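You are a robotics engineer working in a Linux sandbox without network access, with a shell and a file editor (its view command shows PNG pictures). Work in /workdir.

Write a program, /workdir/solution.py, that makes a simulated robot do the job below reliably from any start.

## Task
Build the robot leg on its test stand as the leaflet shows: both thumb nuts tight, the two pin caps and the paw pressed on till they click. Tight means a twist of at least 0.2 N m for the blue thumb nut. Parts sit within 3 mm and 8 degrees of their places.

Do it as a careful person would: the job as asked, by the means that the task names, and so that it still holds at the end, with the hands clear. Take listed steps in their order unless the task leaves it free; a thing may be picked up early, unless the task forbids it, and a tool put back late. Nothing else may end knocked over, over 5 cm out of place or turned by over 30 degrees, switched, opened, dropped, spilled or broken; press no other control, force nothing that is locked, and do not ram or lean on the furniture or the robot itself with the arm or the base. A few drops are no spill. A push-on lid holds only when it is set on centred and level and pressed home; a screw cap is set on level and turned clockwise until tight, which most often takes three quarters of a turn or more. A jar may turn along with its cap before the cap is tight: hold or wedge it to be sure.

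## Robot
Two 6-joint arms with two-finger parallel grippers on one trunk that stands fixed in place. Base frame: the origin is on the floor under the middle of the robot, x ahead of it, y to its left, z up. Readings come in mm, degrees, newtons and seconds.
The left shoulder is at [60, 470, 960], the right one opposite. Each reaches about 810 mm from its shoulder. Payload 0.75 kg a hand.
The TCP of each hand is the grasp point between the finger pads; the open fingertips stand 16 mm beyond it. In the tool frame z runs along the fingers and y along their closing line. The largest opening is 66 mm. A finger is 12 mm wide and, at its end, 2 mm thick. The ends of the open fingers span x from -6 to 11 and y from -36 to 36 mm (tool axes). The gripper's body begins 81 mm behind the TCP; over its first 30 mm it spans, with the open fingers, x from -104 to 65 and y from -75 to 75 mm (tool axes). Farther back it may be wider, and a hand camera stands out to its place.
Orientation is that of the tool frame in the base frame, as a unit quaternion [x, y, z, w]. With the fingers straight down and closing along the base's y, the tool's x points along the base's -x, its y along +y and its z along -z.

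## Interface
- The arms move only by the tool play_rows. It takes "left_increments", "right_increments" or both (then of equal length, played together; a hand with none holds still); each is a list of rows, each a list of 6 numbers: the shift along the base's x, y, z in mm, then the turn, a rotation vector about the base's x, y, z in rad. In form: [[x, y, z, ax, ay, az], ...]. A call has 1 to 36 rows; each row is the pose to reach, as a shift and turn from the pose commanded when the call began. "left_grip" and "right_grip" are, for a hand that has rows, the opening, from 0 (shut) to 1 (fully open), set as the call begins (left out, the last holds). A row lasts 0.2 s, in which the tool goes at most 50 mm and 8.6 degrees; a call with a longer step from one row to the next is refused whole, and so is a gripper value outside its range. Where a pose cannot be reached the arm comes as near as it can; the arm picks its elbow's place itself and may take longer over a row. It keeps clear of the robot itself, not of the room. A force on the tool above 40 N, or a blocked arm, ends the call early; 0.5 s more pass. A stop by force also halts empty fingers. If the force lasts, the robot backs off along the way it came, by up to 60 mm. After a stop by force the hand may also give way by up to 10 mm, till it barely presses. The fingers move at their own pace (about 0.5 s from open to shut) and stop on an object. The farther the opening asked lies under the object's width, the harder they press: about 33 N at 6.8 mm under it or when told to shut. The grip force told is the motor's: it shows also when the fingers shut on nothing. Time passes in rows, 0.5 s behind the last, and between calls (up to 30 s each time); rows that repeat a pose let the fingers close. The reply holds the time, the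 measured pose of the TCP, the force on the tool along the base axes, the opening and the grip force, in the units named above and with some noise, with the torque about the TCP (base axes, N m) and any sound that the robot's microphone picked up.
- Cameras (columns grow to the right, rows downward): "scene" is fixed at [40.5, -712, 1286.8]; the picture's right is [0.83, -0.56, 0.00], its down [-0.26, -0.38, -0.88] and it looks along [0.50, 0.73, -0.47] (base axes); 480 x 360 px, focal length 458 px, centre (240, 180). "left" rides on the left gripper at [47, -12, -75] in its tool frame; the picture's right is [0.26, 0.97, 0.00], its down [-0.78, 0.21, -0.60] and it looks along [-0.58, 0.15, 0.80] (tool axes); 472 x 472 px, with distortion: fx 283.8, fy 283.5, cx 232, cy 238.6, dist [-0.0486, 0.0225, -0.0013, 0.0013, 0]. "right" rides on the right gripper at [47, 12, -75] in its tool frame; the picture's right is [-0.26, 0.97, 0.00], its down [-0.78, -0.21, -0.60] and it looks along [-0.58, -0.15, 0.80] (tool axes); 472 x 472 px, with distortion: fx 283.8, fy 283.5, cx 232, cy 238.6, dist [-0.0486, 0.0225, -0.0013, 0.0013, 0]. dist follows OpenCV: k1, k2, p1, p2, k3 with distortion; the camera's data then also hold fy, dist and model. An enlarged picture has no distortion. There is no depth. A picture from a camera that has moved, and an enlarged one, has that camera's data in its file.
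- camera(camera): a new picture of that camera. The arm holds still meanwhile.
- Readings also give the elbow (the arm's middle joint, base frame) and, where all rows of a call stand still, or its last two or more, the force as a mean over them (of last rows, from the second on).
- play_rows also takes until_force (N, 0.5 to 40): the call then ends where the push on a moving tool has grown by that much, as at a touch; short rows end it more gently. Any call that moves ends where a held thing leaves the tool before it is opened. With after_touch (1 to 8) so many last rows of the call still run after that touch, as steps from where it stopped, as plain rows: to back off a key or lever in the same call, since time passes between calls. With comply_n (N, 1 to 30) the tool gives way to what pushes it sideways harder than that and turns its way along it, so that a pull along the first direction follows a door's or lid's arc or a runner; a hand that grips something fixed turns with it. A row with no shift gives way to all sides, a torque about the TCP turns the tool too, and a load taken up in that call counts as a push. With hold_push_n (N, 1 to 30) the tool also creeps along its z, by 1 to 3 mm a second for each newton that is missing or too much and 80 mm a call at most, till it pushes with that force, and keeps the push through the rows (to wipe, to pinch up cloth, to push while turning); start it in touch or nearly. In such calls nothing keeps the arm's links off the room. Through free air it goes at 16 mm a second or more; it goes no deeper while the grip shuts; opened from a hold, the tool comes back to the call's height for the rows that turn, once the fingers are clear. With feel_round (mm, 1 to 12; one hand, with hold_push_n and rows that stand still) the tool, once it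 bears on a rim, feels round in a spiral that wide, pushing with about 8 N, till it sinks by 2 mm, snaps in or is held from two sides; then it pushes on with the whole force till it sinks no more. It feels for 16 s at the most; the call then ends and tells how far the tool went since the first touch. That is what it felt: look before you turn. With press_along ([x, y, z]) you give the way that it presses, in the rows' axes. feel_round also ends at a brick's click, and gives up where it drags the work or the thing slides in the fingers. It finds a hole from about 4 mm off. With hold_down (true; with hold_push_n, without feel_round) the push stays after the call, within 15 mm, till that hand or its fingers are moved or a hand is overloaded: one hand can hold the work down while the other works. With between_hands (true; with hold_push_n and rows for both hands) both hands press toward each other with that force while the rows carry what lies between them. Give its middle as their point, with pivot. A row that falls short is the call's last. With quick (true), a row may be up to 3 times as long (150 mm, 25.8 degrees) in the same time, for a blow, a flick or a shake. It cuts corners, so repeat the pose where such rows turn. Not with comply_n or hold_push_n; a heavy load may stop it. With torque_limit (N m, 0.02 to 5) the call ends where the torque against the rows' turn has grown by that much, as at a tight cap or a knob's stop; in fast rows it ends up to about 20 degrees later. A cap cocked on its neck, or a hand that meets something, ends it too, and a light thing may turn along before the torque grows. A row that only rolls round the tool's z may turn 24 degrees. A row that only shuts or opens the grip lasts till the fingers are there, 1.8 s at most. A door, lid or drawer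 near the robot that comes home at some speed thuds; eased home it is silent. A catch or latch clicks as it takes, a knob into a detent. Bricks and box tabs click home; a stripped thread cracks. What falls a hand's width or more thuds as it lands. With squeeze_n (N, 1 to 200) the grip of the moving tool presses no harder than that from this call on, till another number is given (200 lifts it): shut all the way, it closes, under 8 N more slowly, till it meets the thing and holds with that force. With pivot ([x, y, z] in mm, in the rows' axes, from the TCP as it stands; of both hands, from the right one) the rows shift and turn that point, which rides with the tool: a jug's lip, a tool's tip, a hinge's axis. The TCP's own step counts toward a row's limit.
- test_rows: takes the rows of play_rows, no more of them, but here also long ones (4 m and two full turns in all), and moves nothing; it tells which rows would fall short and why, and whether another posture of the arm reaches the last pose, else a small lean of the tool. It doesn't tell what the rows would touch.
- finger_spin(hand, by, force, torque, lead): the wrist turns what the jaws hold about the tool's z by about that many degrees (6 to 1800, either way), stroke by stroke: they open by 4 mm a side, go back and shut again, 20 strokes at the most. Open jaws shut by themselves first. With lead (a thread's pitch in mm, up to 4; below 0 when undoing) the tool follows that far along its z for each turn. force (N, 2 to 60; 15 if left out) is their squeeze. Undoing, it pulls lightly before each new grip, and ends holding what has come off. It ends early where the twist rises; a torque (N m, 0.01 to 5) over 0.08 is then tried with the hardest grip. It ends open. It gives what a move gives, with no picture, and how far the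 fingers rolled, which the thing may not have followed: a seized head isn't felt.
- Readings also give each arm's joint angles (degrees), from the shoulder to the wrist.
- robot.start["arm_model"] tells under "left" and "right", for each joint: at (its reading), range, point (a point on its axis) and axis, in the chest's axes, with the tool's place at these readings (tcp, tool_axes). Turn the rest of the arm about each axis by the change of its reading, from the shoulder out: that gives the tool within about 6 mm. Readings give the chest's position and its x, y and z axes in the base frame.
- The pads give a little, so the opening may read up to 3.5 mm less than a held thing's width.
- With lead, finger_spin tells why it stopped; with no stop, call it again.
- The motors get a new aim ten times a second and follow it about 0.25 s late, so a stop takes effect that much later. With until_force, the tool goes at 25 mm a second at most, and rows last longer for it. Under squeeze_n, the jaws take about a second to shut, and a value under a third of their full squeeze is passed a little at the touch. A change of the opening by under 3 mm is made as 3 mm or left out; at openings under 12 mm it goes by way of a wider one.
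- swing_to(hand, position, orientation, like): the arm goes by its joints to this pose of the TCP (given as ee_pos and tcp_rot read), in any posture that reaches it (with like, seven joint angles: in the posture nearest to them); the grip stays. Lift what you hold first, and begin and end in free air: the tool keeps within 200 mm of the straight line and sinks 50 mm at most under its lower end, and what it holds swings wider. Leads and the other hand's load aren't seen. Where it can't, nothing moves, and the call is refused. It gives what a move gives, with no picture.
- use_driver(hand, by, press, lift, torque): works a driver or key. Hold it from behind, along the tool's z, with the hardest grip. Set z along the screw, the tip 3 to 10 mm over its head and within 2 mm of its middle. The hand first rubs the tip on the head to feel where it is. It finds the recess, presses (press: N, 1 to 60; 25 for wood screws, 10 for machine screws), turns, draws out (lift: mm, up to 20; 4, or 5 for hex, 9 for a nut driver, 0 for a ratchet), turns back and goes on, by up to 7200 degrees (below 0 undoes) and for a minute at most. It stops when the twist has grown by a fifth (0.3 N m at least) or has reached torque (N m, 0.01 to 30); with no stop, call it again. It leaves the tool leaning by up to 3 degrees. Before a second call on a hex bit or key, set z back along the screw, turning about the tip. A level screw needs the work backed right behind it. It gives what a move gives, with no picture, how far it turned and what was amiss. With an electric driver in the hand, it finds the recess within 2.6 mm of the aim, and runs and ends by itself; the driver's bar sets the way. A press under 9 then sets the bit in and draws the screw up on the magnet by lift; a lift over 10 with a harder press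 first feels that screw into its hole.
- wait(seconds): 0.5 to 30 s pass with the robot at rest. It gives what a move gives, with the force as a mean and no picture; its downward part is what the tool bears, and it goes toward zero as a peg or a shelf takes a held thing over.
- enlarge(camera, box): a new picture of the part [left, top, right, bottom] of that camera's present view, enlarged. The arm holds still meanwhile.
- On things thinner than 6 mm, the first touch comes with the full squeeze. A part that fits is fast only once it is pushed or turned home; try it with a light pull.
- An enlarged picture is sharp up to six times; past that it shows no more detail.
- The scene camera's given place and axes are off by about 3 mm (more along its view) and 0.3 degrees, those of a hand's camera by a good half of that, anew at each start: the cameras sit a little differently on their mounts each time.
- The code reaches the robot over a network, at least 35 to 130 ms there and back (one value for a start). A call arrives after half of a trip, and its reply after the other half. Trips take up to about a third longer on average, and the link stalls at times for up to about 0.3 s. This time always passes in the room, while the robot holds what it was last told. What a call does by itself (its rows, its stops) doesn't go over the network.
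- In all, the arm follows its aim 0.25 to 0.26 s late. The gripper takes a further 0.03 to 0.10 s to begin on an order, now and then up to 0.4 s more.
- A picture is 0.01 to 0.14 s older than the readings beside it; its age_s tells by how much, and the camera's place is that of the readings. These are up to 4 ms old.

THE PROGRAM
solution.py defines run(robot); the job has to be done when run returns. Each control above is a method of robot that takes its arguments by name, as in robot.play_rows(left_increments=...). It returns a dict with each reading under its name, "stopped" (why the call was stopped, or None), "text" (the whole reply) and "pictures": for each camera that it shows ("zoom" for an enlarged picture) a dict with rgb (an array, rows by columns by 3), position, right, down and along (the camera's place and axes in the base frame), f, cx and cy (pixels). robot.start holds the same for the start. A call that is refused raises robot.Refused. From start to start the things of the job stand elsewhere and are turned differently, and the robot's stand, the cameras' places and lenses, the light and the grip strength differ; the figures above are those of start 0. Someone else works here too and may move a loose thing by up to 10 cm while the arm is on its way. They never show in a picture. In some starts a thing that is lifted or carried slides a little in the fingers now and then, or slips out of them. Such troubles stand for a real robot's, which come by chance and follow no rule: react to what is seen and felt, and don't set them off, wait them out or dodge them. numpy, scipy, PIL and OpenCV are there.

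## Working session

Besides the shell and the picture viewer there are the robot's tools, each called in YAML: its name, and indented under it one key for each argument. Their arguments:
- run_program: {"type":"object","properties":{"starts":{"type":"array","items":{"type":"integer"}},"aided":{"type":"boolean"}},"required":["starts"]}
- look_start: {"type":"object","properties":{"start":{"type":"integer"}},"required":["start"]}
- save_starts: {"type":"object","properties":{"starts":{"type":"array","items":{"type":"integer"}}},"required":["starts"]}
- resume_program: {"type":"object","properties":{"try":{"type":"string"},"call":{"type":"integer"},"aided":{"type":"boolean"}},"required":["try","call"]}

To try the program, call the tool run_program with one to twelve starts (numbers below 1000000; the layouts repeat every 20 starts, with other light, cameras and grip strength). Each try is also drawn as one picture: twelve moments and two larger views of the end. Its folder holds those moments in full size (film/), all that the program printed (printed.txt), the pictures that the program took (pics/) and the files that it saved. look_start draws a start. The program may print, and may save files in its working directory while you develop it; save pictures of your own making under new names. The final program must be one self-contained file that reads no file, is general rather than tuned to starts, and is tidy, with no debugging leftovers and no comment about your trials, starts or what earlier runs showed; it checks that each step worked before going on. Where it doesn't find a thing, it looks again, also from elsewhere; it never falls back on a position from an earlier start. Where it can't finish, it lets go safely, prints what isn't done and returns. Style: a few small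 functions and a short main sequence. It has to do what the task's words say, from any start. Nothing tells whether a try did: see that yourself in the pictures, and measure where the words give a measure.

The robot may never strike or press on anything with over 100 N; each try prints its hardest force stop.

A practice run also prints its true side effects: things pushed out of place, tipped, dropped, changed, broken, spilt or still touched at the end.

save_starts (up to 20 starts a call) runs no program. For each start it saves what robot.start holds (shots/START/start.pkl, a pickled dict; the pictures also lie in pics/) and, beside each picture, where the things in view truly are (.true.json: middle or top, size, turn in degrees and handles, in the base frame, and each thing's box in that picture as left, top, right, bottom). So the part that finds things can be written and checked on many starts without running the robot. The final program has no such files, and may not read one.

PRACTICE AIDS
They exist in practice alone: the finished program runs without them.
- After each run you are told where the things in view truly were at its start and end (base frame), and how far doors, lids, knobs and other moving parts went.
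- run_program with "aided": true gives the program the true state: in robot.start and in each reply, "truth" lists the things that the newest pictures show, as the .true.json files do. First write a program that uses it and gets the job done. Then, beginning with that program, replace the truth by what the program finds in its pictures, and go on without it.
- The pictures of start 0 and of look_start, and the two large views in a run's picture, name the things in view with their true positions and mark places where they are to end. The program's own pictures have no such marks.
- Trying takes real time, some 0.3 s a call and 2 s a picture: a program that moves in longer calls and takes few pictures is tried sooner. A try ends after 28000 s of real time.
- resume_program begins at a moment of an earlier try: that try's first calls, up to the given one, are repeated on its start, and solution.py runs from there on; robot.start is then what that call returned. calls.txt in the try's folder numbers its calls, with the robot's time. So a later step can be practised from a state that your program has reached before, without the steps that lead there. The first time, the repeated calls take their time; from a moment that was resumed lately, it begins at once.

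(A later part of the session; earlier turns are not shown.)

```bash
cd /workdir && cat src/i_build.py src/j_main.py
```

```text
# ---------------------------------------------------------------- putting the parts in their places


class Step:
    """A part's place on the stand, the height over it at which it meets what guides it, and those guides."""

    def __init__(self, name, x, y, z, entry, *guides):
        self.name, self.place, self.entry = name, flat(x, y, z), entry
        self.guides, self.points = [guide for guide, *_ in guides], np.array([[*point, z + entry] for _, *point in guides])
        self.tips_frame = x == KNEE
        self.depth = min(entry - 2.5, 7.5) if self.tips_frame else 2.5


CRANK_PIN, SHIN_PIN = (SHAFT + LEVER[0], LEVER[1]), (KNEE + LEVER[0], LEVER[1])
FOOT_PIN, PRONGS = apply(FORK, [(100, 0, 0), (73, 0, 0)])[:, :2]
LEAFLET_STEPS = [
    Step("frame", 0, 0, 38, 46, ("stand", 0, 0), ("stand", MID, 0)),
    Step("servo", 42, 0, 19, 27, ("frame", 25, 0), ("frame", 60, 0)),
    Step("crank", SHAFT, 0, 55, 8, ("servo", SHAFT, 0)),
    Step("bearing", KNEE, 0, 46, 25.5, ("frame", KNEE, 0)),
    Step("shin", KNEE, 0, 48, 7, ("bearing", KNEE, 0), ("stand", *PRONGS)),
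    Step("bearing", KNEE, 0, 57, 14.5, ("shin", KNEE, 0)),
    Step("rod", *CRANK_PIN, 63, 13, ("crank", *CRANK_PIN), ("shin", *SHIN_PIN)),
    *[Step("cap", *point, 69, 7, ("rod", *point)) for point in (CRANK_PIN, SHIN_PIN)],
    *[Step("spacer", x, 0, 46, 38, ("stand", x, 0)) for x in (0, MID)],
    Step("cover", 0, 0, 66, 18, ("stand", 0, 0), ("stand", MID, 0)),
    *[Step("nut", x, 0, 72, 12, ("cover", x, 0)) for x in (0, MID)],
    Step("paw", *FOOT_PIN, 63, 10, ("shin", *FOOT_PIN))]


PUSH_FITS = "cap", "paw"
SEATED = 1.7        # a part counts as seated up to this height over its place
TIGHT = .33         # newton metres


def aim(cell, arm, step):
    """Looks at the guides and the held part; gives the tool's pose that truly sets the one on the other."""
    cost, tool, rise = cell.hold_at(arm, cell.stand.T @ step.place, 9)
    if not np.isfinite(cost):
        raise Trouble(f"the {step.name} sits badly in the fingers")
    goal, meant, found = tool @ inv(arm.load.grip), apply(cell.stand.T, step.points), []
    guides = [cell.built.get(guide, cell.stand) for guide in step.guides]
    cell.travel(arm, cell.vantage(arm, raised(tool, max(step.entry + 20, 42)), list(zip(guides, meant))))
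    cell.measure_in_hand(arm)
    for thing, point in zip(guides, meant):
        around = ring(42 if thing is cell.stand else 25, point[2] - 12, *point[:2], 8)
        fit = cell.measure(arm, thing, (1, 1, .5), (.1, .1, .5), 2, around)
        if fit.count > 40 and fit.score < .22:
            raise Trouble(f"the {thing.name} is not where it was")
        found.append(apply(fit.T @ inv(thing.T), point))
    log('  guides', (found - meant).ravel(), 'rise', round(rise, 1), 'tilt', round(np.arccos(-tool[2, 2]) / DEG))  # DEV
    turn = swing(*[unit((points[-1] - points[0]) * [1, 1, 0]) for points in (meant, found)])
    tool = pose(np.mean(found, 0), turn) @ pose(-meant.mean(0)) @ goal @ arm.load.grip
    return tool, apply(inv(tool), np.array(found) - Z * step.entry), rise


def offset(arm, tool, points):
    """How far these points of the hand are from where they would be at the tool's pose."""
    return (apply(arm.tool(), points) - apply(tool, points)).mean(0)


def slide_in(arm, step, tool, points):
    """Lowers the held part onto its guides and rubs it lightly round on them; tells whether it dropped in."""
    def show(t): log('  ', t, (apply(arm.tool(), points) - apply(tool, points)).ravel(), arm.reply.get(arm.side + '_force'))  # DEV
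    arm.move(raised(tool, step.entry + 20), pace=12)
    arm.move(raised(tool, step.entry + 6), pace=5)
    arm.settle(raised(tool, step.entry + 4), points, .7, 3)
    show('settled')  # DEV
    arm.load.place = step.place
    for radius in (.7, 1.3) if step.tips_frame else ():
        arm.bear(raised(tool, step.entry - .5), .5, radius)
        show('pre')  # DEV
    arm.move(raised(tool, step.entry - step.depth - 1.5), pace=2, learn=False)
    heights = []
    for radius in .5, 1, 1.4, 1.8, 2.3, 2.8, 2.1, 1.6, 1.2, .7, 0:
        heights.append(offset(arm, tool, points)[2])
        if step.entry - step.depth < heights[-1] < np.median(heights) - .7:
            show('caught')  # DEV
            arm.bear(arm.tool(), 2.5, .5)
        show(f'r{radius}')  # DEV
        height = offset(arm, tool, points)[2]
        if height < step.entry - step.depth or not radius:
            return height < step.entry - step.depth
        arm.bear(raised(tool, height), 1.2, radius)


def lower(arm, tool, points, floor):
    """Lowers a part along its guides in short steps and shakes it where it sticks; gives the height it is left at."""
    *aside, height = offset(arm, tool, points)
    tool, stuck = pose((*aside, 0)) @ tool, 0
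    while height > floor + 1.2 and stuck < 3:
        arm.move(raised(tool, max(height - 8, floor - 1)), pace=3, learn=False)
        before, height = height, offset(arm, tool, points)[2]
        if height > max(before - 2.5, floor + 1.2):
            stuck += 1
            arm.bear(raised(tool, height), 1 + stuck, .6 * stuck)
            height = offset(arm, tool, points)[2]
    log('   lower', stuck, (apply(arm.tool(), points) - apply(tool, points)).ravel(), arm.reply.get(arm.side + '_force'))  # DEV
    return height


def press(arm, most):
    """Presses straight down, harder each time up to so many newtons, till something clicks."""
    tool, clicks = arm.tool(), arm.clicks
    for push in np.linspace(0, most, int(most / 3) + 1)[1:]:
        arm.bear(raised(tool, arm.tool()[2, 3] - tool[2, 3]), push, rows=2)
        log('   press', push, gap(arm.tool(), tool)[:3], arm.reply.get(arm.side + '_force'))  # DEV
        if arm.clicks > clicks:
            break
    arm.bear(arm.tool(), 0, rows=2)


def insert(cell, arm, step):
    """Sets the held part on its guides and lets it go there."""
    for _ in range(3):
        tool, points, rise = aim(cell, arm, step)
        floor = max(rise, step.entry - 12 if step.tips_frame else 0, 2)
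        if slide_in(arm, step, tool, points) and (
                step.name in (*PUSH_FITS, "nut") or lower(arm, tool, points, floor) < max(floor + 2.5, step.entry - 7)):
            break
        arm.move(raised(tool, step.entry + 15), pace=5)
    else:
        raise Trouble(f"the {step.name} does not find its guides")
    if step.name in PUSH_FITS:
        press(arm, 15)
    cell.let_go(arm)


def inspect(cell, part, step):
    """Looks from two sides; gives the part's heights over its seat at the guides, or None if it is not on them."""
    part.T = goal = cell.stand.T @ step.place
    seats = apply(cell.stand.T, step.points - Z * step.entry)
    points = apply(goal, part.shape.probes[::5]) if part.shape.radius > 50 else ring(45, seats[0, 2], *seats.mean(0)[:2], 12)
    views = cell.observe_twice(np.vstack([points, seats + Z * (step.entry + 10)]), part)
    cell.track_stand(views)
    goal, screens = cell.stand.T @ step.place, cell.screens(part)
    across = np.cross(Z, unit(seats[-1] - seats[0]))
    guesses = [raised(about(seats.mean(0), across * tilt * DEG) @ goal, height) for height in np.arange(0, step.entry + 2, 2)
               for tilt in ((0, 1.5, -1.5, 3, -3, 4.5, -4.5) if across.any() else [0])]
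    met = np.sum([[peaks[0][0] for peaks in sweep(view, part.shape, guesses, 1, screens)] for view in views], 0)
    score, T = max([agree(part.shape, guesses[k], views, spread(2, 3), screens) for k in {0, *np.argsort(-met)[:3]}], key=first)
    misses = apply(T @ inv(step.place), step.points - Z * step.entry) - apply(cell.stand.T, step.points - Z * step.entry)
    log(shown(part.shape, T, views, screens), 'inspect', part.name, round(score, 2), f'/{part.clarity:.2f}', misses.ravel(), g6(T, goal)[3:], 'TRUE', true_offset(cell, part, step))  # DEV
    part.last, part.T = T, T if score > .4 * part.clarity else None
    if part.T is not None and norm(misses[:, :2], axis=1).max() < 3.5 and misses[:, 2].max() < step.entry - 2.5:
        return misses[:, 2]
    return None


def poke(cell, part, point, push):
    """Presses a part down at a point of its top with both fingertips, which straddle any pin there."""
    arm, tool = cell.touch([point], dict(spacer=11, shin=25, cap=0, paw=0).get(part.name, 13))
    arm.move(raised(tool, -1), pace=2, learn=False)
    press(arm, push)
    arm.move(raised(arm.tool(), 45))


def plan_strokes(cell, part, T):
    """The arm, the grip and the angle of the longest easy stroke that turns a nut at T clockwise."""
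    kind, choices = part.kind, []
    easy = (kind.grips[:, 2, 2] < -.5) & (kind.costs < .4)
    tools = T @ turns(-Z, 10)[:, None] @ kind.grips[easy]
    crowding = cell.ground(part).crowding(tools.reshape(-1, 4, 4), np.full(tools[..., 0, 0].size, kind.widths[0]), SLACK)[0]
    for arm in cell.arms:
        costs, q = strain(arm, tools) + crowding.reshape(36, -1) + kind.costs[easy], arm.joints(tools)
        total = costs
        for n in range(1, 19):
            smooth = abs(np.roll(q, -n, 0) - np.roll(q, 1 - n, 0)).max(-1) < 40
            total = total + np.where(smooth, np.roll(costs, -n, 0), np.inf)
            k = np.unravel_index(total.argmin(), total.shape)
            choices.append((total[k] / (n + 1) + 12 / n, arm, tools[k], 10 * n))
    cost, *plan = min(choices, key=first)
    if not np.isfinite(cost):
        raise Trouble("no hand can turn the nut")
    return plan


def twist(cell, part, step, height):
    """Turns a nut, so high over its seat, stroke by stroke till the twist stops the hand or the fingers slip."""
    goal = cell.stand.T @ step.place
    arm, tool, stroke = plan_strokes(cell, part, goal)
    opening, turned = part.kind.widths[0] + SLACK, 0

    def at(angle, done):
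        return raised(about(goal[:3, 3], -Z * angle * DEG) @ tool, max(height - done / 360, 0))

    cell.travel(arm, raised(at(0, 0), 30), grip=opening)
    arm.move(raised(at(0, 0), 5), pace=5)
    arm.settle(at(0, 0), within=1, tries=3)
    while turned < 360 * (max(height, 0) + 1.5):
        arm.grip(0)
        if abs(arm.opening + SLACK - opening) > 4:
            raise Trouble("the fingers missed the nut")
        arm.follow([at(a, turned + a) for a in np.arange(5, stroke + 1, 5)], learn=False, torque_limit=TIGHT)
        if arm.adrift:
            break
        turned += stroke
        arm.grip(opening)
        arm.follow([at(a, turned) for a in np.linspace(stroke, 0, stroke // 7 + 2)[1:]])
    log('  twist', arm.side, stroke, round(np.arccos(-tool[2, 2]) / DEG), 'turned', round(turned), arm.reply[arm.side + '_torque'], arm.opening)  # DEV
    cell.let_go(arm)


def seat(cell, part, step, clicks=0):
    """Checks a part on its guides and presses or screws it home; tells whether it stays there."""
    fast = step.name not in (*PUSH_FITS, "nut")
    for push in (15, 21, 27, 0) if step.name in PUSH_FITS else (3, 6, 9, 0):
        if step.tips_frame and not seat(cell, cell.built["frame"], LEAFLET_STEPS[0]):
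            cell.built["frame"].T = cell.stand.T @ LEAFLET_STEPS[0].place
        heights = inspect(cell, part, step)
        if heights is None:
            return False
        fast |= step.name in PUSH_FITS and cell.clicks() > clicks
        if fast and heights.max() < SEATED:
            part.T = cell.stand.T @ step.place
            return True
        if push and step.name == "nut":
            twist(cell, part, step, heights.max())
            fast = heights.max() < SEATED
        elif push:
            rise = step.place[2, 3] + heights.max() + part.shape.solids[0][:, 2].max()
            poke(cell, part, apply(cell.stand.T, [*step.points[heights.argmax(), :2], rise]), push)
    if step.name in (*PUSH_FITS, "nut"):
        print(f"Not sure that the {step.name} is fast.")
    return step.name in (*PUSH_FITS, "nut") or heights.max() < 3


def recover(cell, step):
    """Empties the hands and, if a step got as far as the stand, makes sure of the stand and the frame."""
    cell.free_hands()
    if step and not cell.track_stand(cell.observe_twice(apply(cell.stand.T, STAND.corners))):
        cell.survey()
    if step and step.tips_frame:
        seat(cell, cell.built["frame"], LEAFLET_STEPS[0])


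def carry_out(cell, step):
    """Does one step of the leaflet, and does it again where it did not work."""
    part, clicks = None, cell.clicks()
    for _ in range(6):
        try:
            if part is None or part.place is None:
                arm = cell.fetch(step.name, step.place)
                part = arm.load
                insert(cell, arm, step)
            if seat(cell, part, step, clicks):
                cell.built[step.name] = part
                return
            part.place = part.T = None
            log('NOT SEATED')  # DEV
        except (Trouble, cell.arms[0].robot.Refused) as trouble:
            log('TROUBLE', trouble)  # DEV
            print(f"Trying again: {trouble}.")
            with contextlib.suppress(Trouble):
                recover(cell, step if part else None)
    raise Trouble(f"the {step.name} could not be fitted")


def run(robot):
    cell, steps = Cell(robot, [step.name for step in LEAFLET_STEPS]), list(LEAFLET_STEPS)
    try:
        cell.survey()
        while steps:
            carry_out(cell, steps[0])
            steps.pop(0)
    except (Trouble, robot.Refused) as trouble:
        print(f"Giving up: {trouble}. Not fitted: {', '.join(step.name for step in steps)}.")
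    for _ in range(3):
        with contextlib.suppress(Trouble, robot.Refused):
            cell.free_hands()
```

```bash
cd /workdir && cat src/a_geo.py src/b_arm.py; cat exp/full.py exp/log.py; cat sub.py rep
```

```text
import contextlib
import itertools
import operator

import cv2
import numpy as np
from scipy.spatial import ConvexHull
from scipy.spatial.transform import Rotation

# ---------------------------------------------------------------- poses (4 x 4, mm)

X, Y, Z = np.eye(3)
DEG = np.pi / 180
norm = np.linalg.norm
inv = np.linalg.inv
first = operator.itemgetter(0)


def unit(v):
    return v / (norm(v, axis=-1, keepdims=True) + 1e-12)


def pose(p=(0, 0, 0), R=np.eye(3)):
    T = np.eye(4)
    T[:3, :3], T[:3, 3] = R, p
    return T


def rot(vector):
    return cv2.Rodrigues(np.array(vector, float))[0]


def rotvec(R):
    return Rotation.from_matrix(R[:3, :3]).as_rotvec()


def flat(x, y, z, yaw=0):
    return pose((x, y, z), rot(Z * yaw * DEG))


def yaw_of(T):
    return np.arctan2(T[1, 0], T[0, 0]) / DEG


def apply(T, points):
    return np.asarray(points, float) @ T[:3, :3].T + T[:3, 3]


def moved(T, step):
    """T shifted and turned about its own origin, both along the outer axes."""
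    return pose(T[:3, 3] + step[:3], rot(step[3:]) @ T[:3, :3])


def raised(T, height):
    return pose(Z * height) @ T


def gap(A, B):
    """The step that moves B to A."""
    return np.r_[A[:3, 3] - B[:3, 3], rotvec(A[:3, :3] @ B[:3, :3].T)]


def about(point, turn):
    """A turn, as a rotation vector, about a point."""
    return pose(point, rot(turn)) @ pose(-np.array(point))


def swing(a, b):
    """The least turn that takes direction a to b."""
    axis = np.cross(a, b)
    return rot(unit(axis if norm(axis) > 1e-9 else np.cross(a, [.6, .8, 0])) * np.arctan2(norm(axis), a @ b))


# ---------------------------------------------------------------- shapes


def ring(r, z, x=0, y=0, n=36, start=0):
    a = np.arange(n) * 2 * np.pi / n + start * DEG
    return np.c_[x + r * np.cos(a), y + r * np.sin(a), np.full(n, z)]


def lathe(profile, x=0, y=0, n=36):
    return np.vstack([ring(r, z, x, y, n) for r, z in profile])


def pin(r, z0, z1, x=0, y=0, chamfer=1):
    return lathe([(r, z0), (r, z1 - chamfer), (r - chamfer, z1)], x, y, 24)


def rect(x0, x1, y0, y1, z=0):
    return np.array([(x0, y0, z), (x1, y0, z), (x1, y1, z), (x0, y1, z)], float)


def slab(z0, z1, *outlines):
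    outline = np.vstack(outlines) * [1, 1, 0]
    return np.vstack([outline + Z * z0, outline + Z * z1])


def span(planes, points, eye, margin):
    """From where to where the lines from these points (0) to the eye (1) run inside a convex solid."""
    start = points @ planes[:, :3].T + planes[:, 3] - margin
    slope = planes[:, :3] @ eye + planes[:, 3] - margin - start
    t = -start / np.where(abs(slope) < 1e-9, 1e-9, slope)
    return np.where(slope <= -1e-9, t, 0).max(1, initial=0), np.where(slope > -1e-9, t, 1).min(1, initial=1)


class Shape:
    """Coloured convex solids with flat marks and with holes (two rims each), and points along all their edges."""

    def __init__(self, solids, marks=(), holes=(), spacing=1.):
        self.solids, self.colours = [s for _, s in solids], [c for c, _ in solids]
        hulls = [ConvexHull(s) for s in self.solids]
        self.planes = [np.unique(h.equations.round(5), axis=0) for h in hulls]
        self.holes = [np.unique(ConvexHull(np.vstack(rims)).equations.round(5), axis=0) for rims in holes]
        self.balls = np.array([[*s.mean(0), norm(s - s.mean(0), axis=1).max()] for s in self.solids])
        self.corners = np.vstack([s[h.vertices] for s, h in zip(self.solids, hulls)])
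        self.middle = (self.corners.min(0) + self.corners.max(0)) / 2
        self.radius = norm(self.corners - self.middle, axis=1).max()
        self.marks = [*marks, *[(None, rim, Z * s) for rims in holes for rim in rims for s in (1, -1)]]
        vertices, edges = [], []
        for points, hull in zip(self.solids, hulls):
            for f, k in itertools.product(range(len(hull.simplices)), range(3)):
                normals = hull.equations[[f, hull.neighbors[f, k]], :3]
                if f < hull.neighbors[f, k] and normals[0] @ normals[1] < .9999:
                    edges.append([*np.delete(hull.simplices[f], k) + len(vertices), *normals.ravel(), 0])
            vertices.extend(points)
        for _, points, normal in self.marks:
            n = len(points)
            edges += [[len(vertices) + i, len(vertices) + (i + 1) % n, *normal, *normal, 1] for i in range(n)]
            vertices.extend(points)
        vertices, edges = np.array(vertices), np.array(edges)
        ends = edges[:, :2].astype(int)
        count = np.ceil(norm(vertices[ends[:, 1]] - vertices[ends[:, 0]], axis=1) / spacing).astype(int)
        share = np.concatenate([(np.arange(n) + .5) / n for n in count])[:, None]
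        edges, ends = np.repeat(edges, count, 0), np.repeat(ends, count, 0)
        a, b, n1, n2 = vertices[ends[:, 0]], vertices[ends[:, 1]], edges[:, 2:5], edges[:, 5:8]
        points = a + share * (b - a)
        keep = ~self.inside(points, -.1)
        for out, face in ((n1, n2), (n2, n1)):
            along = unit(out - face * np.sum(out * face, 1, keepdims=True))
            keep &= ~self.inside(points + .3 * along - .05 * face) | self.inside(points + .3 * along + .05 * face)
        keep |= edges[:, 8] > 0
        self.points, self.tangents, self.n1, self.n2 = points[keep], unit(b - a)[keep], n1[keep], n2[keep]
        self.crease = ((np.sum(n1 * n2, 1) < .9) | (edges[:, 8] > 0))[keep]
        self.probes = self.points[np.unique((self.points / 2 / spacing).round(), axis=0, return_index=True)[1]]

    def distance(self, points):
        """A lower bound of each point's distance from the solids; negative inside."""
        return np.min([(points @ p[:, :3].T + p[:, 3]).max(1) for p in self.planes], axis=0)

    def inside(self, points, margin=0.):
        return self.distance(points) < margin

    def hides(self, points, eye, margin):
        """Which points cannot be seen from the eye, with the solids grown by the margin."""
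        hidden = np.zeros(len(points), bool)
        rays = unit(points - eye)
        for planes, ball in zip(self.planes, self.balls):
            near = np.flatnonzero(~hidden & (norm(np.cross(rays, ball[:3] - eye), axis=1) < ball[3] + 2 * abs(margin)))
            enter, leave = span(planes, points[near], eye, margin)
            for hole in self.holes if margin < 0 else ():
                start, end = span(hole, points[near], eye, -margin)
                leave[(start <= enter) & (end >= leave)] = 0
            hidden[near] = enter < leave
        return hidden

    def outline(self, eye):
        """Indices of the edge points that face the eye."""
        to_eye = eye - self.points
        f1, f2 = np.sum(self.n1 * to_eye, 1) > 0, np.sum(self.n2 * to_eye, 1) > 0
        return np.flatnonzero((f1 != f2) | (self.crease & f1))


# ---------------------------------------------------------------- the arms

LOWEST_JOINTS = np.array([-170, -100, 14, -120, 12, -170])
HIGHEST_JOINTS = np.array([170, 67, 172, 120, 122, 170])
FRICTION = np.array([.3, .65, .5, .12, .12, .3])        # degrees by which each joint trails its aim
WEIGHT = 6.8                                            # newtons that make the arm sag so
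SAG = np.array([0, .14, .1, .16, .11, 0])               # degrees of sag for each mm that a degree lifts the tool


def forward(q):
    """The tool's pose from the shoulder at joint angles q, and how each degree of them moves it."""
    T, frames = np.eye(4), []
    links = (0, 0, 0), (0, 0, 0), (59.55, 0, 300), (0, 0, 300), (0, 0, 0), (0, 0, 0)
    for angle, axis, link in zip(q, (Z, Y, Y, Z, Y, Z), links):
        T = T @ pose(link, rot(axis * angle * DEG))
        frames.append((T[:3, 3], T[:3, :3] @ axis))
    T = T @ pose(Z * 199.8)
    points, axes = np.array(frames).transpose(1, 0, 2)
    return T, np.c_[np.cross(axes, T[:3, 3] - points), axes].T * DEG


def backward(T):
    """The joint angles, elbow up, that put the tool at T from the shoulder; the elbow's is 0 out of reach."""
    x, y, z = np.moveaxis(T[..., :3, 3] - 199.8 * T[..., :3, 2], -1, 0)
    upper, offset = np.hypot(59.55, 300), np.arctan2(59.55, 300)
    bend = np.arccos(np.clip((x * x + y * y + z * z - upper ** 2 - 300 ** 2) / (600 * upper), -1, 1))
    lean = np.arctan2(np.hypot(x, y), z) - np.arctan2(300 * np.sin(bend), upper + 300 * np.cos(bend))
    turn = np.arctan2(y, x)
    x, y, z = np.moveaxis(T[..., :3, :3], (-2, -1), (0, 1))
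    x, y = x * np.cos(turn) + y * np.sin(turn), y * np.cos(turn) - x * np.sin(turn)
    x, z = x * np.cos(lean + bend) - z * np.sin(lean + bend), z * np.cos(lean + bend) + x * np.sin(lean + bend)
    wrist = np.arctan2(y[2], x[2]), np.arccos(np.clip(z[2], -1, 1)), np.arctan2(z[1], -z[0])
    return np.stack([turn, lean - offset, (bend + offset) * (bend > 0), *wrist], -1) / DEG


class Trouble(Exception):
    """A step did not work."""


def camera_pose(picture):
    axes = np.array([picture["right"], picture["down"], picture["along"]]).T
    return pose(picture["position"], Rotation.from_matrix(axes).as_matrix())


class Arm:
    """One arm: its readings, the errors in them, and moves that allow for its soft, sticky joints."""

    def __init__(self, robot, side):
        self.robot, self.side = robot, side
        s = self.sign = 1 if side == "left" else -1
        self.shoulder = pose((60, 470 * s, 960))
        self.errors, self.blind, self.clicks, self.load = np.zeros(17), 3., 0, None
        self.seat = camera_pose(dict(position=(47, -12.6 * s, -75.5), right=(.2565 * s, .9665, 0),
                                     down=(-.7755, .206 * s, -.5965), along=(-.577, .153 * s, .8025)))
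        self.note(robot.start)
        self.told_mount = inv(self.read) @ camera_pose(robot.start["pictures"][side])
        self.sent, self.adrift = self.resting(), False
        self.trim, self.way, self.green = np.zeros(6), np.zeros(6), None

    def note(self, reply):
        self.reply = reply
        self.read = pose(reply[self.side + "_ee_pos"], Rotation.from_quat(reply[self.side + "_tcp_rot"]).as_matrix())
        self.q = backward(inv(self.shoulder) @ self.read)
        self.opening = reply[self.side + "_opening"]
        self.clicks += any(sound in str(reply.get("heard")) for sound in ("snap", "click"))
        if reply.get("heard"): log('   heard', reply["heard"])  # DEV

    def base(self):
        return moved(self.shoulder, np.r_[self.errors[6:9], self.errors[9:11] * DEG, 0])

    @property
    def mount(self):
        return moved(self.seat, self.errors[11:] * np.repeat([1, DEG], 3))

    def tool(self, q=None):
        """Where the tool truly is at these readings."""
        return self.base() @ forward((self.q if q is None else q) + self.errors[:6])[0]

    def joints(self, T):
        """The readings at which the tool truly is at T."""
        return backward(inv(self.base()) @ T) - self.errors[:6]

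    def slopes(self, q, point):
        """How each of the errors moves what the camera sees at this point."""
        def at_point(steps, origin):
            return np.vstack([steps[:3] + np.cross(steps[3:].T, point - origin).T, steps[3:]])
        tool, units = self.tool(q), np.diag(np.repeat([1, DEG], 3))
        return np.hstack([at_point(forward(q + self.errors[:6])[1], tool[:3, 3]), at_point(units[:, :5], self.base()[:3, 3]),
                          at_point(np.kron(np.eye(2), tool[:3, :3]) @ units, (tool @ self.mount)[:3, 3])])

    def sag(self, q):
        return SAG * forward(q)[1][2]

    def resting(self):
        """The commanded pose at which the arm would come to rest as it stands."""
        return self.shoulder @ forward(self.q + self.sag(self.q))[0]

    def play(self, aims, grip=None, **options):
        """Sends the motors through these joint angles, one a row; longer steps are split."""
        poses = [self.sent]
        for q0, q1 in zip([backward(inv(self.shoulder) @ self.sent), *aims], aims):
            step = gap(forward(q1)[0], forward(q0)[0])
            turns = abs(q1 - q0)
            n = int(max(norm(step[:3]) / 36, norm(step[3:]) / DEG / 6.5, turns[:3].sum() / 8, turns[3:].max() / 7)) + 1
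            poses += [self.shoulder @ forward(q0 + (q1 - q0) * (k + 1) / n)[0] for k in range(n)]
        for k in range(1, len(poses), 36):
            rows = {self.side + "_increments": [gap(T, self.sent).tolist() for T in poses[k:k + 36]]}
            if grip is not None:
                rows[self.side + "_grip"] = float(np.clip(grip / 66, 0, 1))
            self.note(self.robot.play_rows(**rows, **options))
            self.sent = poses[k:k + 36][-1]
            if self.reply["stopped"] or "out of reach" in self.reply["text"]:
                log('STOP', self.reply["stopped"] or self.reply["text"][:200])  # DEV
                self.sent, self.adrift = self.resting(), True
                if "torque" in str(self.reply["stopped"]):
                    return
                raise Trouble(f"the {self.side} arm stopped: {self.reply['stopped'] or 'out of reach'}")

    def anchor(self):
        """A call that ends early leaves the commanded pose unsure; this rises and makes it known again."""
        if self.adrift:
            with contextlib.suppress(Trouble):
                self.move(raised(self.tool(), 35), learn=False)
            with contextlib.suppress(self.robot.Refused):
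                self.note(self.robot.swing_to(hand=self.side, position=self.sent[:3, 3].tolist(),
                                              orientation=Rotation.from_matrix(self.sent[:3, :3]).as_quat().tolist(),
                                              like=self.reply[self.side + "_joint angles"]))
            self.adrift = False

    def follow(self, poses, grip=None, learn=True, **options):
        """Takes the tool through these poses, one a row, leading each joint by its friction."""
        path = [self.q, *self.joints(np.array(poses)).clip(LOWEST_JOINTS - 2, HIGHEST_JOINTS + 2)]
        aims = []
        for q0, q1 in zip(path, path[1:]):
            moving = abs(q1 - q0) * len(poses) * norm(forward(q1)[1].T * [1, 1, .5, 40, 40, 40], axis=1) > .15
            self.way = np.where(moving, np.sign(q1 - q0), self.way)
            aims.append(np.where(moving, q1, q0) + self.sag(q1) + self.trim + self.way * FRICTION * np.where(moving, 1, .5))
        self.play(aims + aims[-1:], grip, **options)
        if learn:
            self.trim += .4 * np.clip(path[-1] - self.q, -.3, .3) * moving

    def move(self, T, pace=10, **options):
        """Moves the tool straight to T, by about so many mm a row."""
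        start = self.tool()
        step = gap(T, start)
        n = int(max(norm(step[:3]) / pace, norm(step[3:]) / DEG * 2 / pace)) + 1
        self.follow([moved(start, step * (k + 1) / n) for k in range(n)], **options)

    def bear(self, T, push, radius=0., rows=10):
        """Presses down with about so many newtons where the tool stands, near T, and circles with the wrist."""
        q = self.joints(T)
        J = forward(q)[1]
        lead = np.tanh((q - self.q) * norm(J[:2], axis=0) / .5)
        lead[1] = 1
        self.way = np.sign(lead)
        aim = q + self.sag(q) * (1 - push / WEIGHT) + self.trim + lead * FRICTION
        circle = ring(radius, 0, n=rows, start=radius * 500)[:, :2] @ np.linalg.pinv(J[:2, 3:5], .2).T
        self.play([*aim + np.pad(circle, ((0, 0), (3, 1))), aim, aim])

    def settle(self, T, points=((0, 0, 13),), within=.5, tries=6):
        """Corrects the tool till these points of it stand over their places."""
        for _ in range(tries):
            miss = apply(self.tool(), points) - apply(T, points)
            if norm(miss[:, :2], axis=1).max() < within and abs(miss[:, 2]).max() < 1.5:
                return True
            self.move(T)
        return False

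    def grip(self, opening, rows=4, **options):
        still = {self.side + "_increments": [[0] * 6] * rows, self.side + "_grip": float(np.clip(opening / 66, 0, 1))}
        self.note(self.robot.play_rows(**still, **options))

    def look(self, points=None):
        """A picture from the hand, enlarged to hold these points."""
        box = np.array([0., 0, 472, 472])
        if points is not None:
            c = apply(inv(self.tool() @ self.mount), points)
            pixels = (c[:, :2] / np.maximum(c[:, 2:], 10) * 281 + [232, 238]).clip(0, 472)
            half = np.clip(np.ptp(pixels, axis=0).max() / 2 + 10, 40, 236)
            middle = ((pixels.min(0) + pixels.max(0)) / 2).clip(half, 472 - half)
            box = np.r_[middle - half, middle + half]
        return View(self.robot.enlarge(camera=self.side, box=box.round().tolist())["pictures"]["zoom"], self)

RESUME=None;UPTO=15
def run(robot):
    robot=ROBOT[0]=Log(robot);cv2.setNumThreads(1);k=0;cell=None
    try:
        if RESUME: cell,k=restore(robot,RESUME)
        else: cell=Cell(robot,[s.name for s in LEAFLET_STEPS]);cell.survey()
        CELL[0]=cell
        for k in range(k,UPTO):
            dump(cell,robot,k);carry_out(cell,LEAFLET_STEPS[k])
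        dump(cell,robot,UPTO);log('DONE')
    except (Trouble,robot.Refused) as e: log('GIVE UP',k,e);print('GIVE UP',k,e)
    except Exception:
        import traceback;log('CRASH',traceback.format_exc()[-700:]);print('CRASH')
    try: cell.free_hands()
    except Exception as e: log('END',e)
    robot.save()

import pickle, time
np.set_printoptions(precision=1, suppress=True, linewidth=200)
OUT = open('out.txt', 'w')
def log(*a): print(*a, file=OUT, flush=True)
class Log:
    def __init__(s,robot):
        s.base=0; s.r=robot; s.start=robot.start; s.Refused=robot.Refused; s.log=[('start',{},s.strip(robot.start))]
    def strip(s,r):
        d=dict(r)
        if d.get('pictures'): d['pictures']={k:{a:b for a,b in v.items() if a!='rgb'} for k,v in d['pictures'].items()}
        return d
    def __getattr__(s,n):
        f=getattr(s.r,n)
        def g(**k):
            t=time.time(); r=f(**k); d=s.strip(r); d['real']=time.time()-t; s.log.append((n,k,d)); return r
        return g
    def save(s): pickle.dump(s.log,open('log.pkl','wb'))
def down(yaw,tilt=0): return rot([0,0,yaw*DEG])@rot([0,-tilt*DEG,0])@np.diag([-1.,1,-1])
def truthpose(t):
    n=t['name'].split()[-1];sh=STAND if n=='stand' else KINDS[n].shape;R=rot(Z*t['yaw']*DEG);return pose(np.array(t['centre'])-R@sh.middle,R)
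NF=[0];KEEP=True
def nameof(shape): return [k for k,x in globals().items() if x is shape][0]
def pack(v,screens=()): return {**{k:getattr(v,k) for k in('T','f','centre','size','q','opening','tool')},'jpg':cv2.imencode('.png',v.rgb)[1],'side':v.arm.side,'green':v.arm.green,'screens':[(nameof(a),b,c) for a,b,c in [*v.screens,*screens]]}
def shown(shape,T,views,screens=(),guess=None):
    v=views[-1];im=v.rgb.copy();e=Edges(v,shape,T,.5,screens,most=300)
    if len(e.index):
        for u,w in zip(e.pixels,e.match(T,.15)[1]): cv2.circle(im,tuple(np.round(u*16).astype(int)),14,(0,255,0) if w>.25 else (255,0,0),-1,cv2.LINE_AA,4)
    NF[0]+=1;cv2.imwrite(f'fit{NF[0]:03d}.jpg',im[...,::-1])
    if KEEP: pickle.dump((nameof(shape),T,[pack(v,screens) for v in views],guess),open(f'fit{NF[0]:03d}.pkl','wb'))
    return f'#{NF[0]}'
def g6(A,B): return gap(A,B)/[1,1,1,DEG,DEG,DEG]
class PK(pickle.Pickler):
    def persistent_id(s,o):
        if isinstance(o,Shape): return ('S',nameof(o))
        if isinstance(o,Kind): return ('K',[k for k in KINDS if KINDS[k] is o][0])
        if isinstance(o,Log): return ('R',0)
        if isinstance(o,dict) and 'pictures' in o: return ('D',pickle.dumps({k:v for k,v in o.items() if k!='pictures'}))
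        if isinstance(o,type) and o.__name__ in('Cell','Arm','Part','Thing'): return ('C',o.__name__)
def dump(cell,robot,k):
    call=len(robot.log)-1+robot.base;PK(open(f'state{k}.pkl','wb')).dump((cell,k,call));log('STATE',k,'call',call,'t',round(time.time()-T0),'cpu',round(time.process_time()))
def restore(robot,f):
    u=pickle.Unpickler(open(f,'rb'));u.persistent_load=lambda p:{'S':lambda:globals()[p[1]],'C':lambda:globals()[p[1]],'K':lambda:KINDS[p[1]],'R':lambda:robot,'D':lambda:pickle.loads(p[1])}[p[0]]()
    cell,k,robot.base=u.load();cell.__dict__.setdefault("drawn",set());cell.__dict__.setdefault("table_edge",cell.boards[1].T[0,3]-195);return cell,k
T0=time.time();ROBOT=[None]
def true_offset(cell,part,step):
    tr=truths(ROBOT[0]);st=[t for t in tr if 'stand' in t['name']];ps=[t for t in tr if t['name'].split()[-1]==part.name]
    if not st or not ps: return ''
    S=truthpose(st[0]);o=[apply(inv(S),t['centre'])-apply(step.place,part.shape.middle) for t in ps];return min(o,key=norm).round().astype(int)
def truths(robot):
    out=[]
    for n,k,r in robot.log[::-1]:
        for t in r.get('truth') or []:
            if not any(t['name']==u['name'] and (t['name'].split()[-1] not in('bearing','cap','nut','spacer') or norm(np.subtract(t['centre'],u['centre']))<8) for u in out): out.append(t)
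    return out
CELL=[None]
def PROBE(arm,step):
    cell=CELL[0];out=[];n=[]
    for g,pt in zip(step.guides,apply(cell.stand.T,step.points)):
        th=cell.built.get(g,cell.stand);f=cell.measure(arm,th,(1.5,1.5,.5),(.1,.1,.5),3,ring(42 if th is cell.stand else 30,pt[2]-12,*pt[:2],8));out.append(apply(f.T@inv(th.T),pt)-pt);n+=[f.score,f.count]
    log('  PROBE',np.ravel(out).round(2).tolist(),np.round(n,2).tolist(),arm.tool()[:2,0].round(2).tolist(),arm.way)
def sub(f,a,b,n=1):
    f='/workdir/src/'+f+'.py';s=open(f).read();assert a in s,(f,a);open(f,'w').write(s.replace(a,b,n))
def between(f,a,z,b):
    f='/workdir/src/'+f+'.py';s=open(f).read();i=s.index(a);j=s.index(z,i) if z else len(s);open(f,'w').write(s[:i]+b+s[j:])
#!/bin/sh
# rep RUN : one-line digest per start
for d in runs/$1_*; do echo "== $d $(grep -c STATE $d/out.txt) $(grep STATE $d/out.txt | tail -1)"; grep -E "^STATE|TROUBLE|NOT|STOP|GIVE|CRASH|END|DONE|poke|twist|heard" $d/out.txt | awk '/^STATE/{s=$2;next}{print s":"$0}' | grep -v "torque grew\|heard snap" | uniq | ./sq ${2:-110}; done
```

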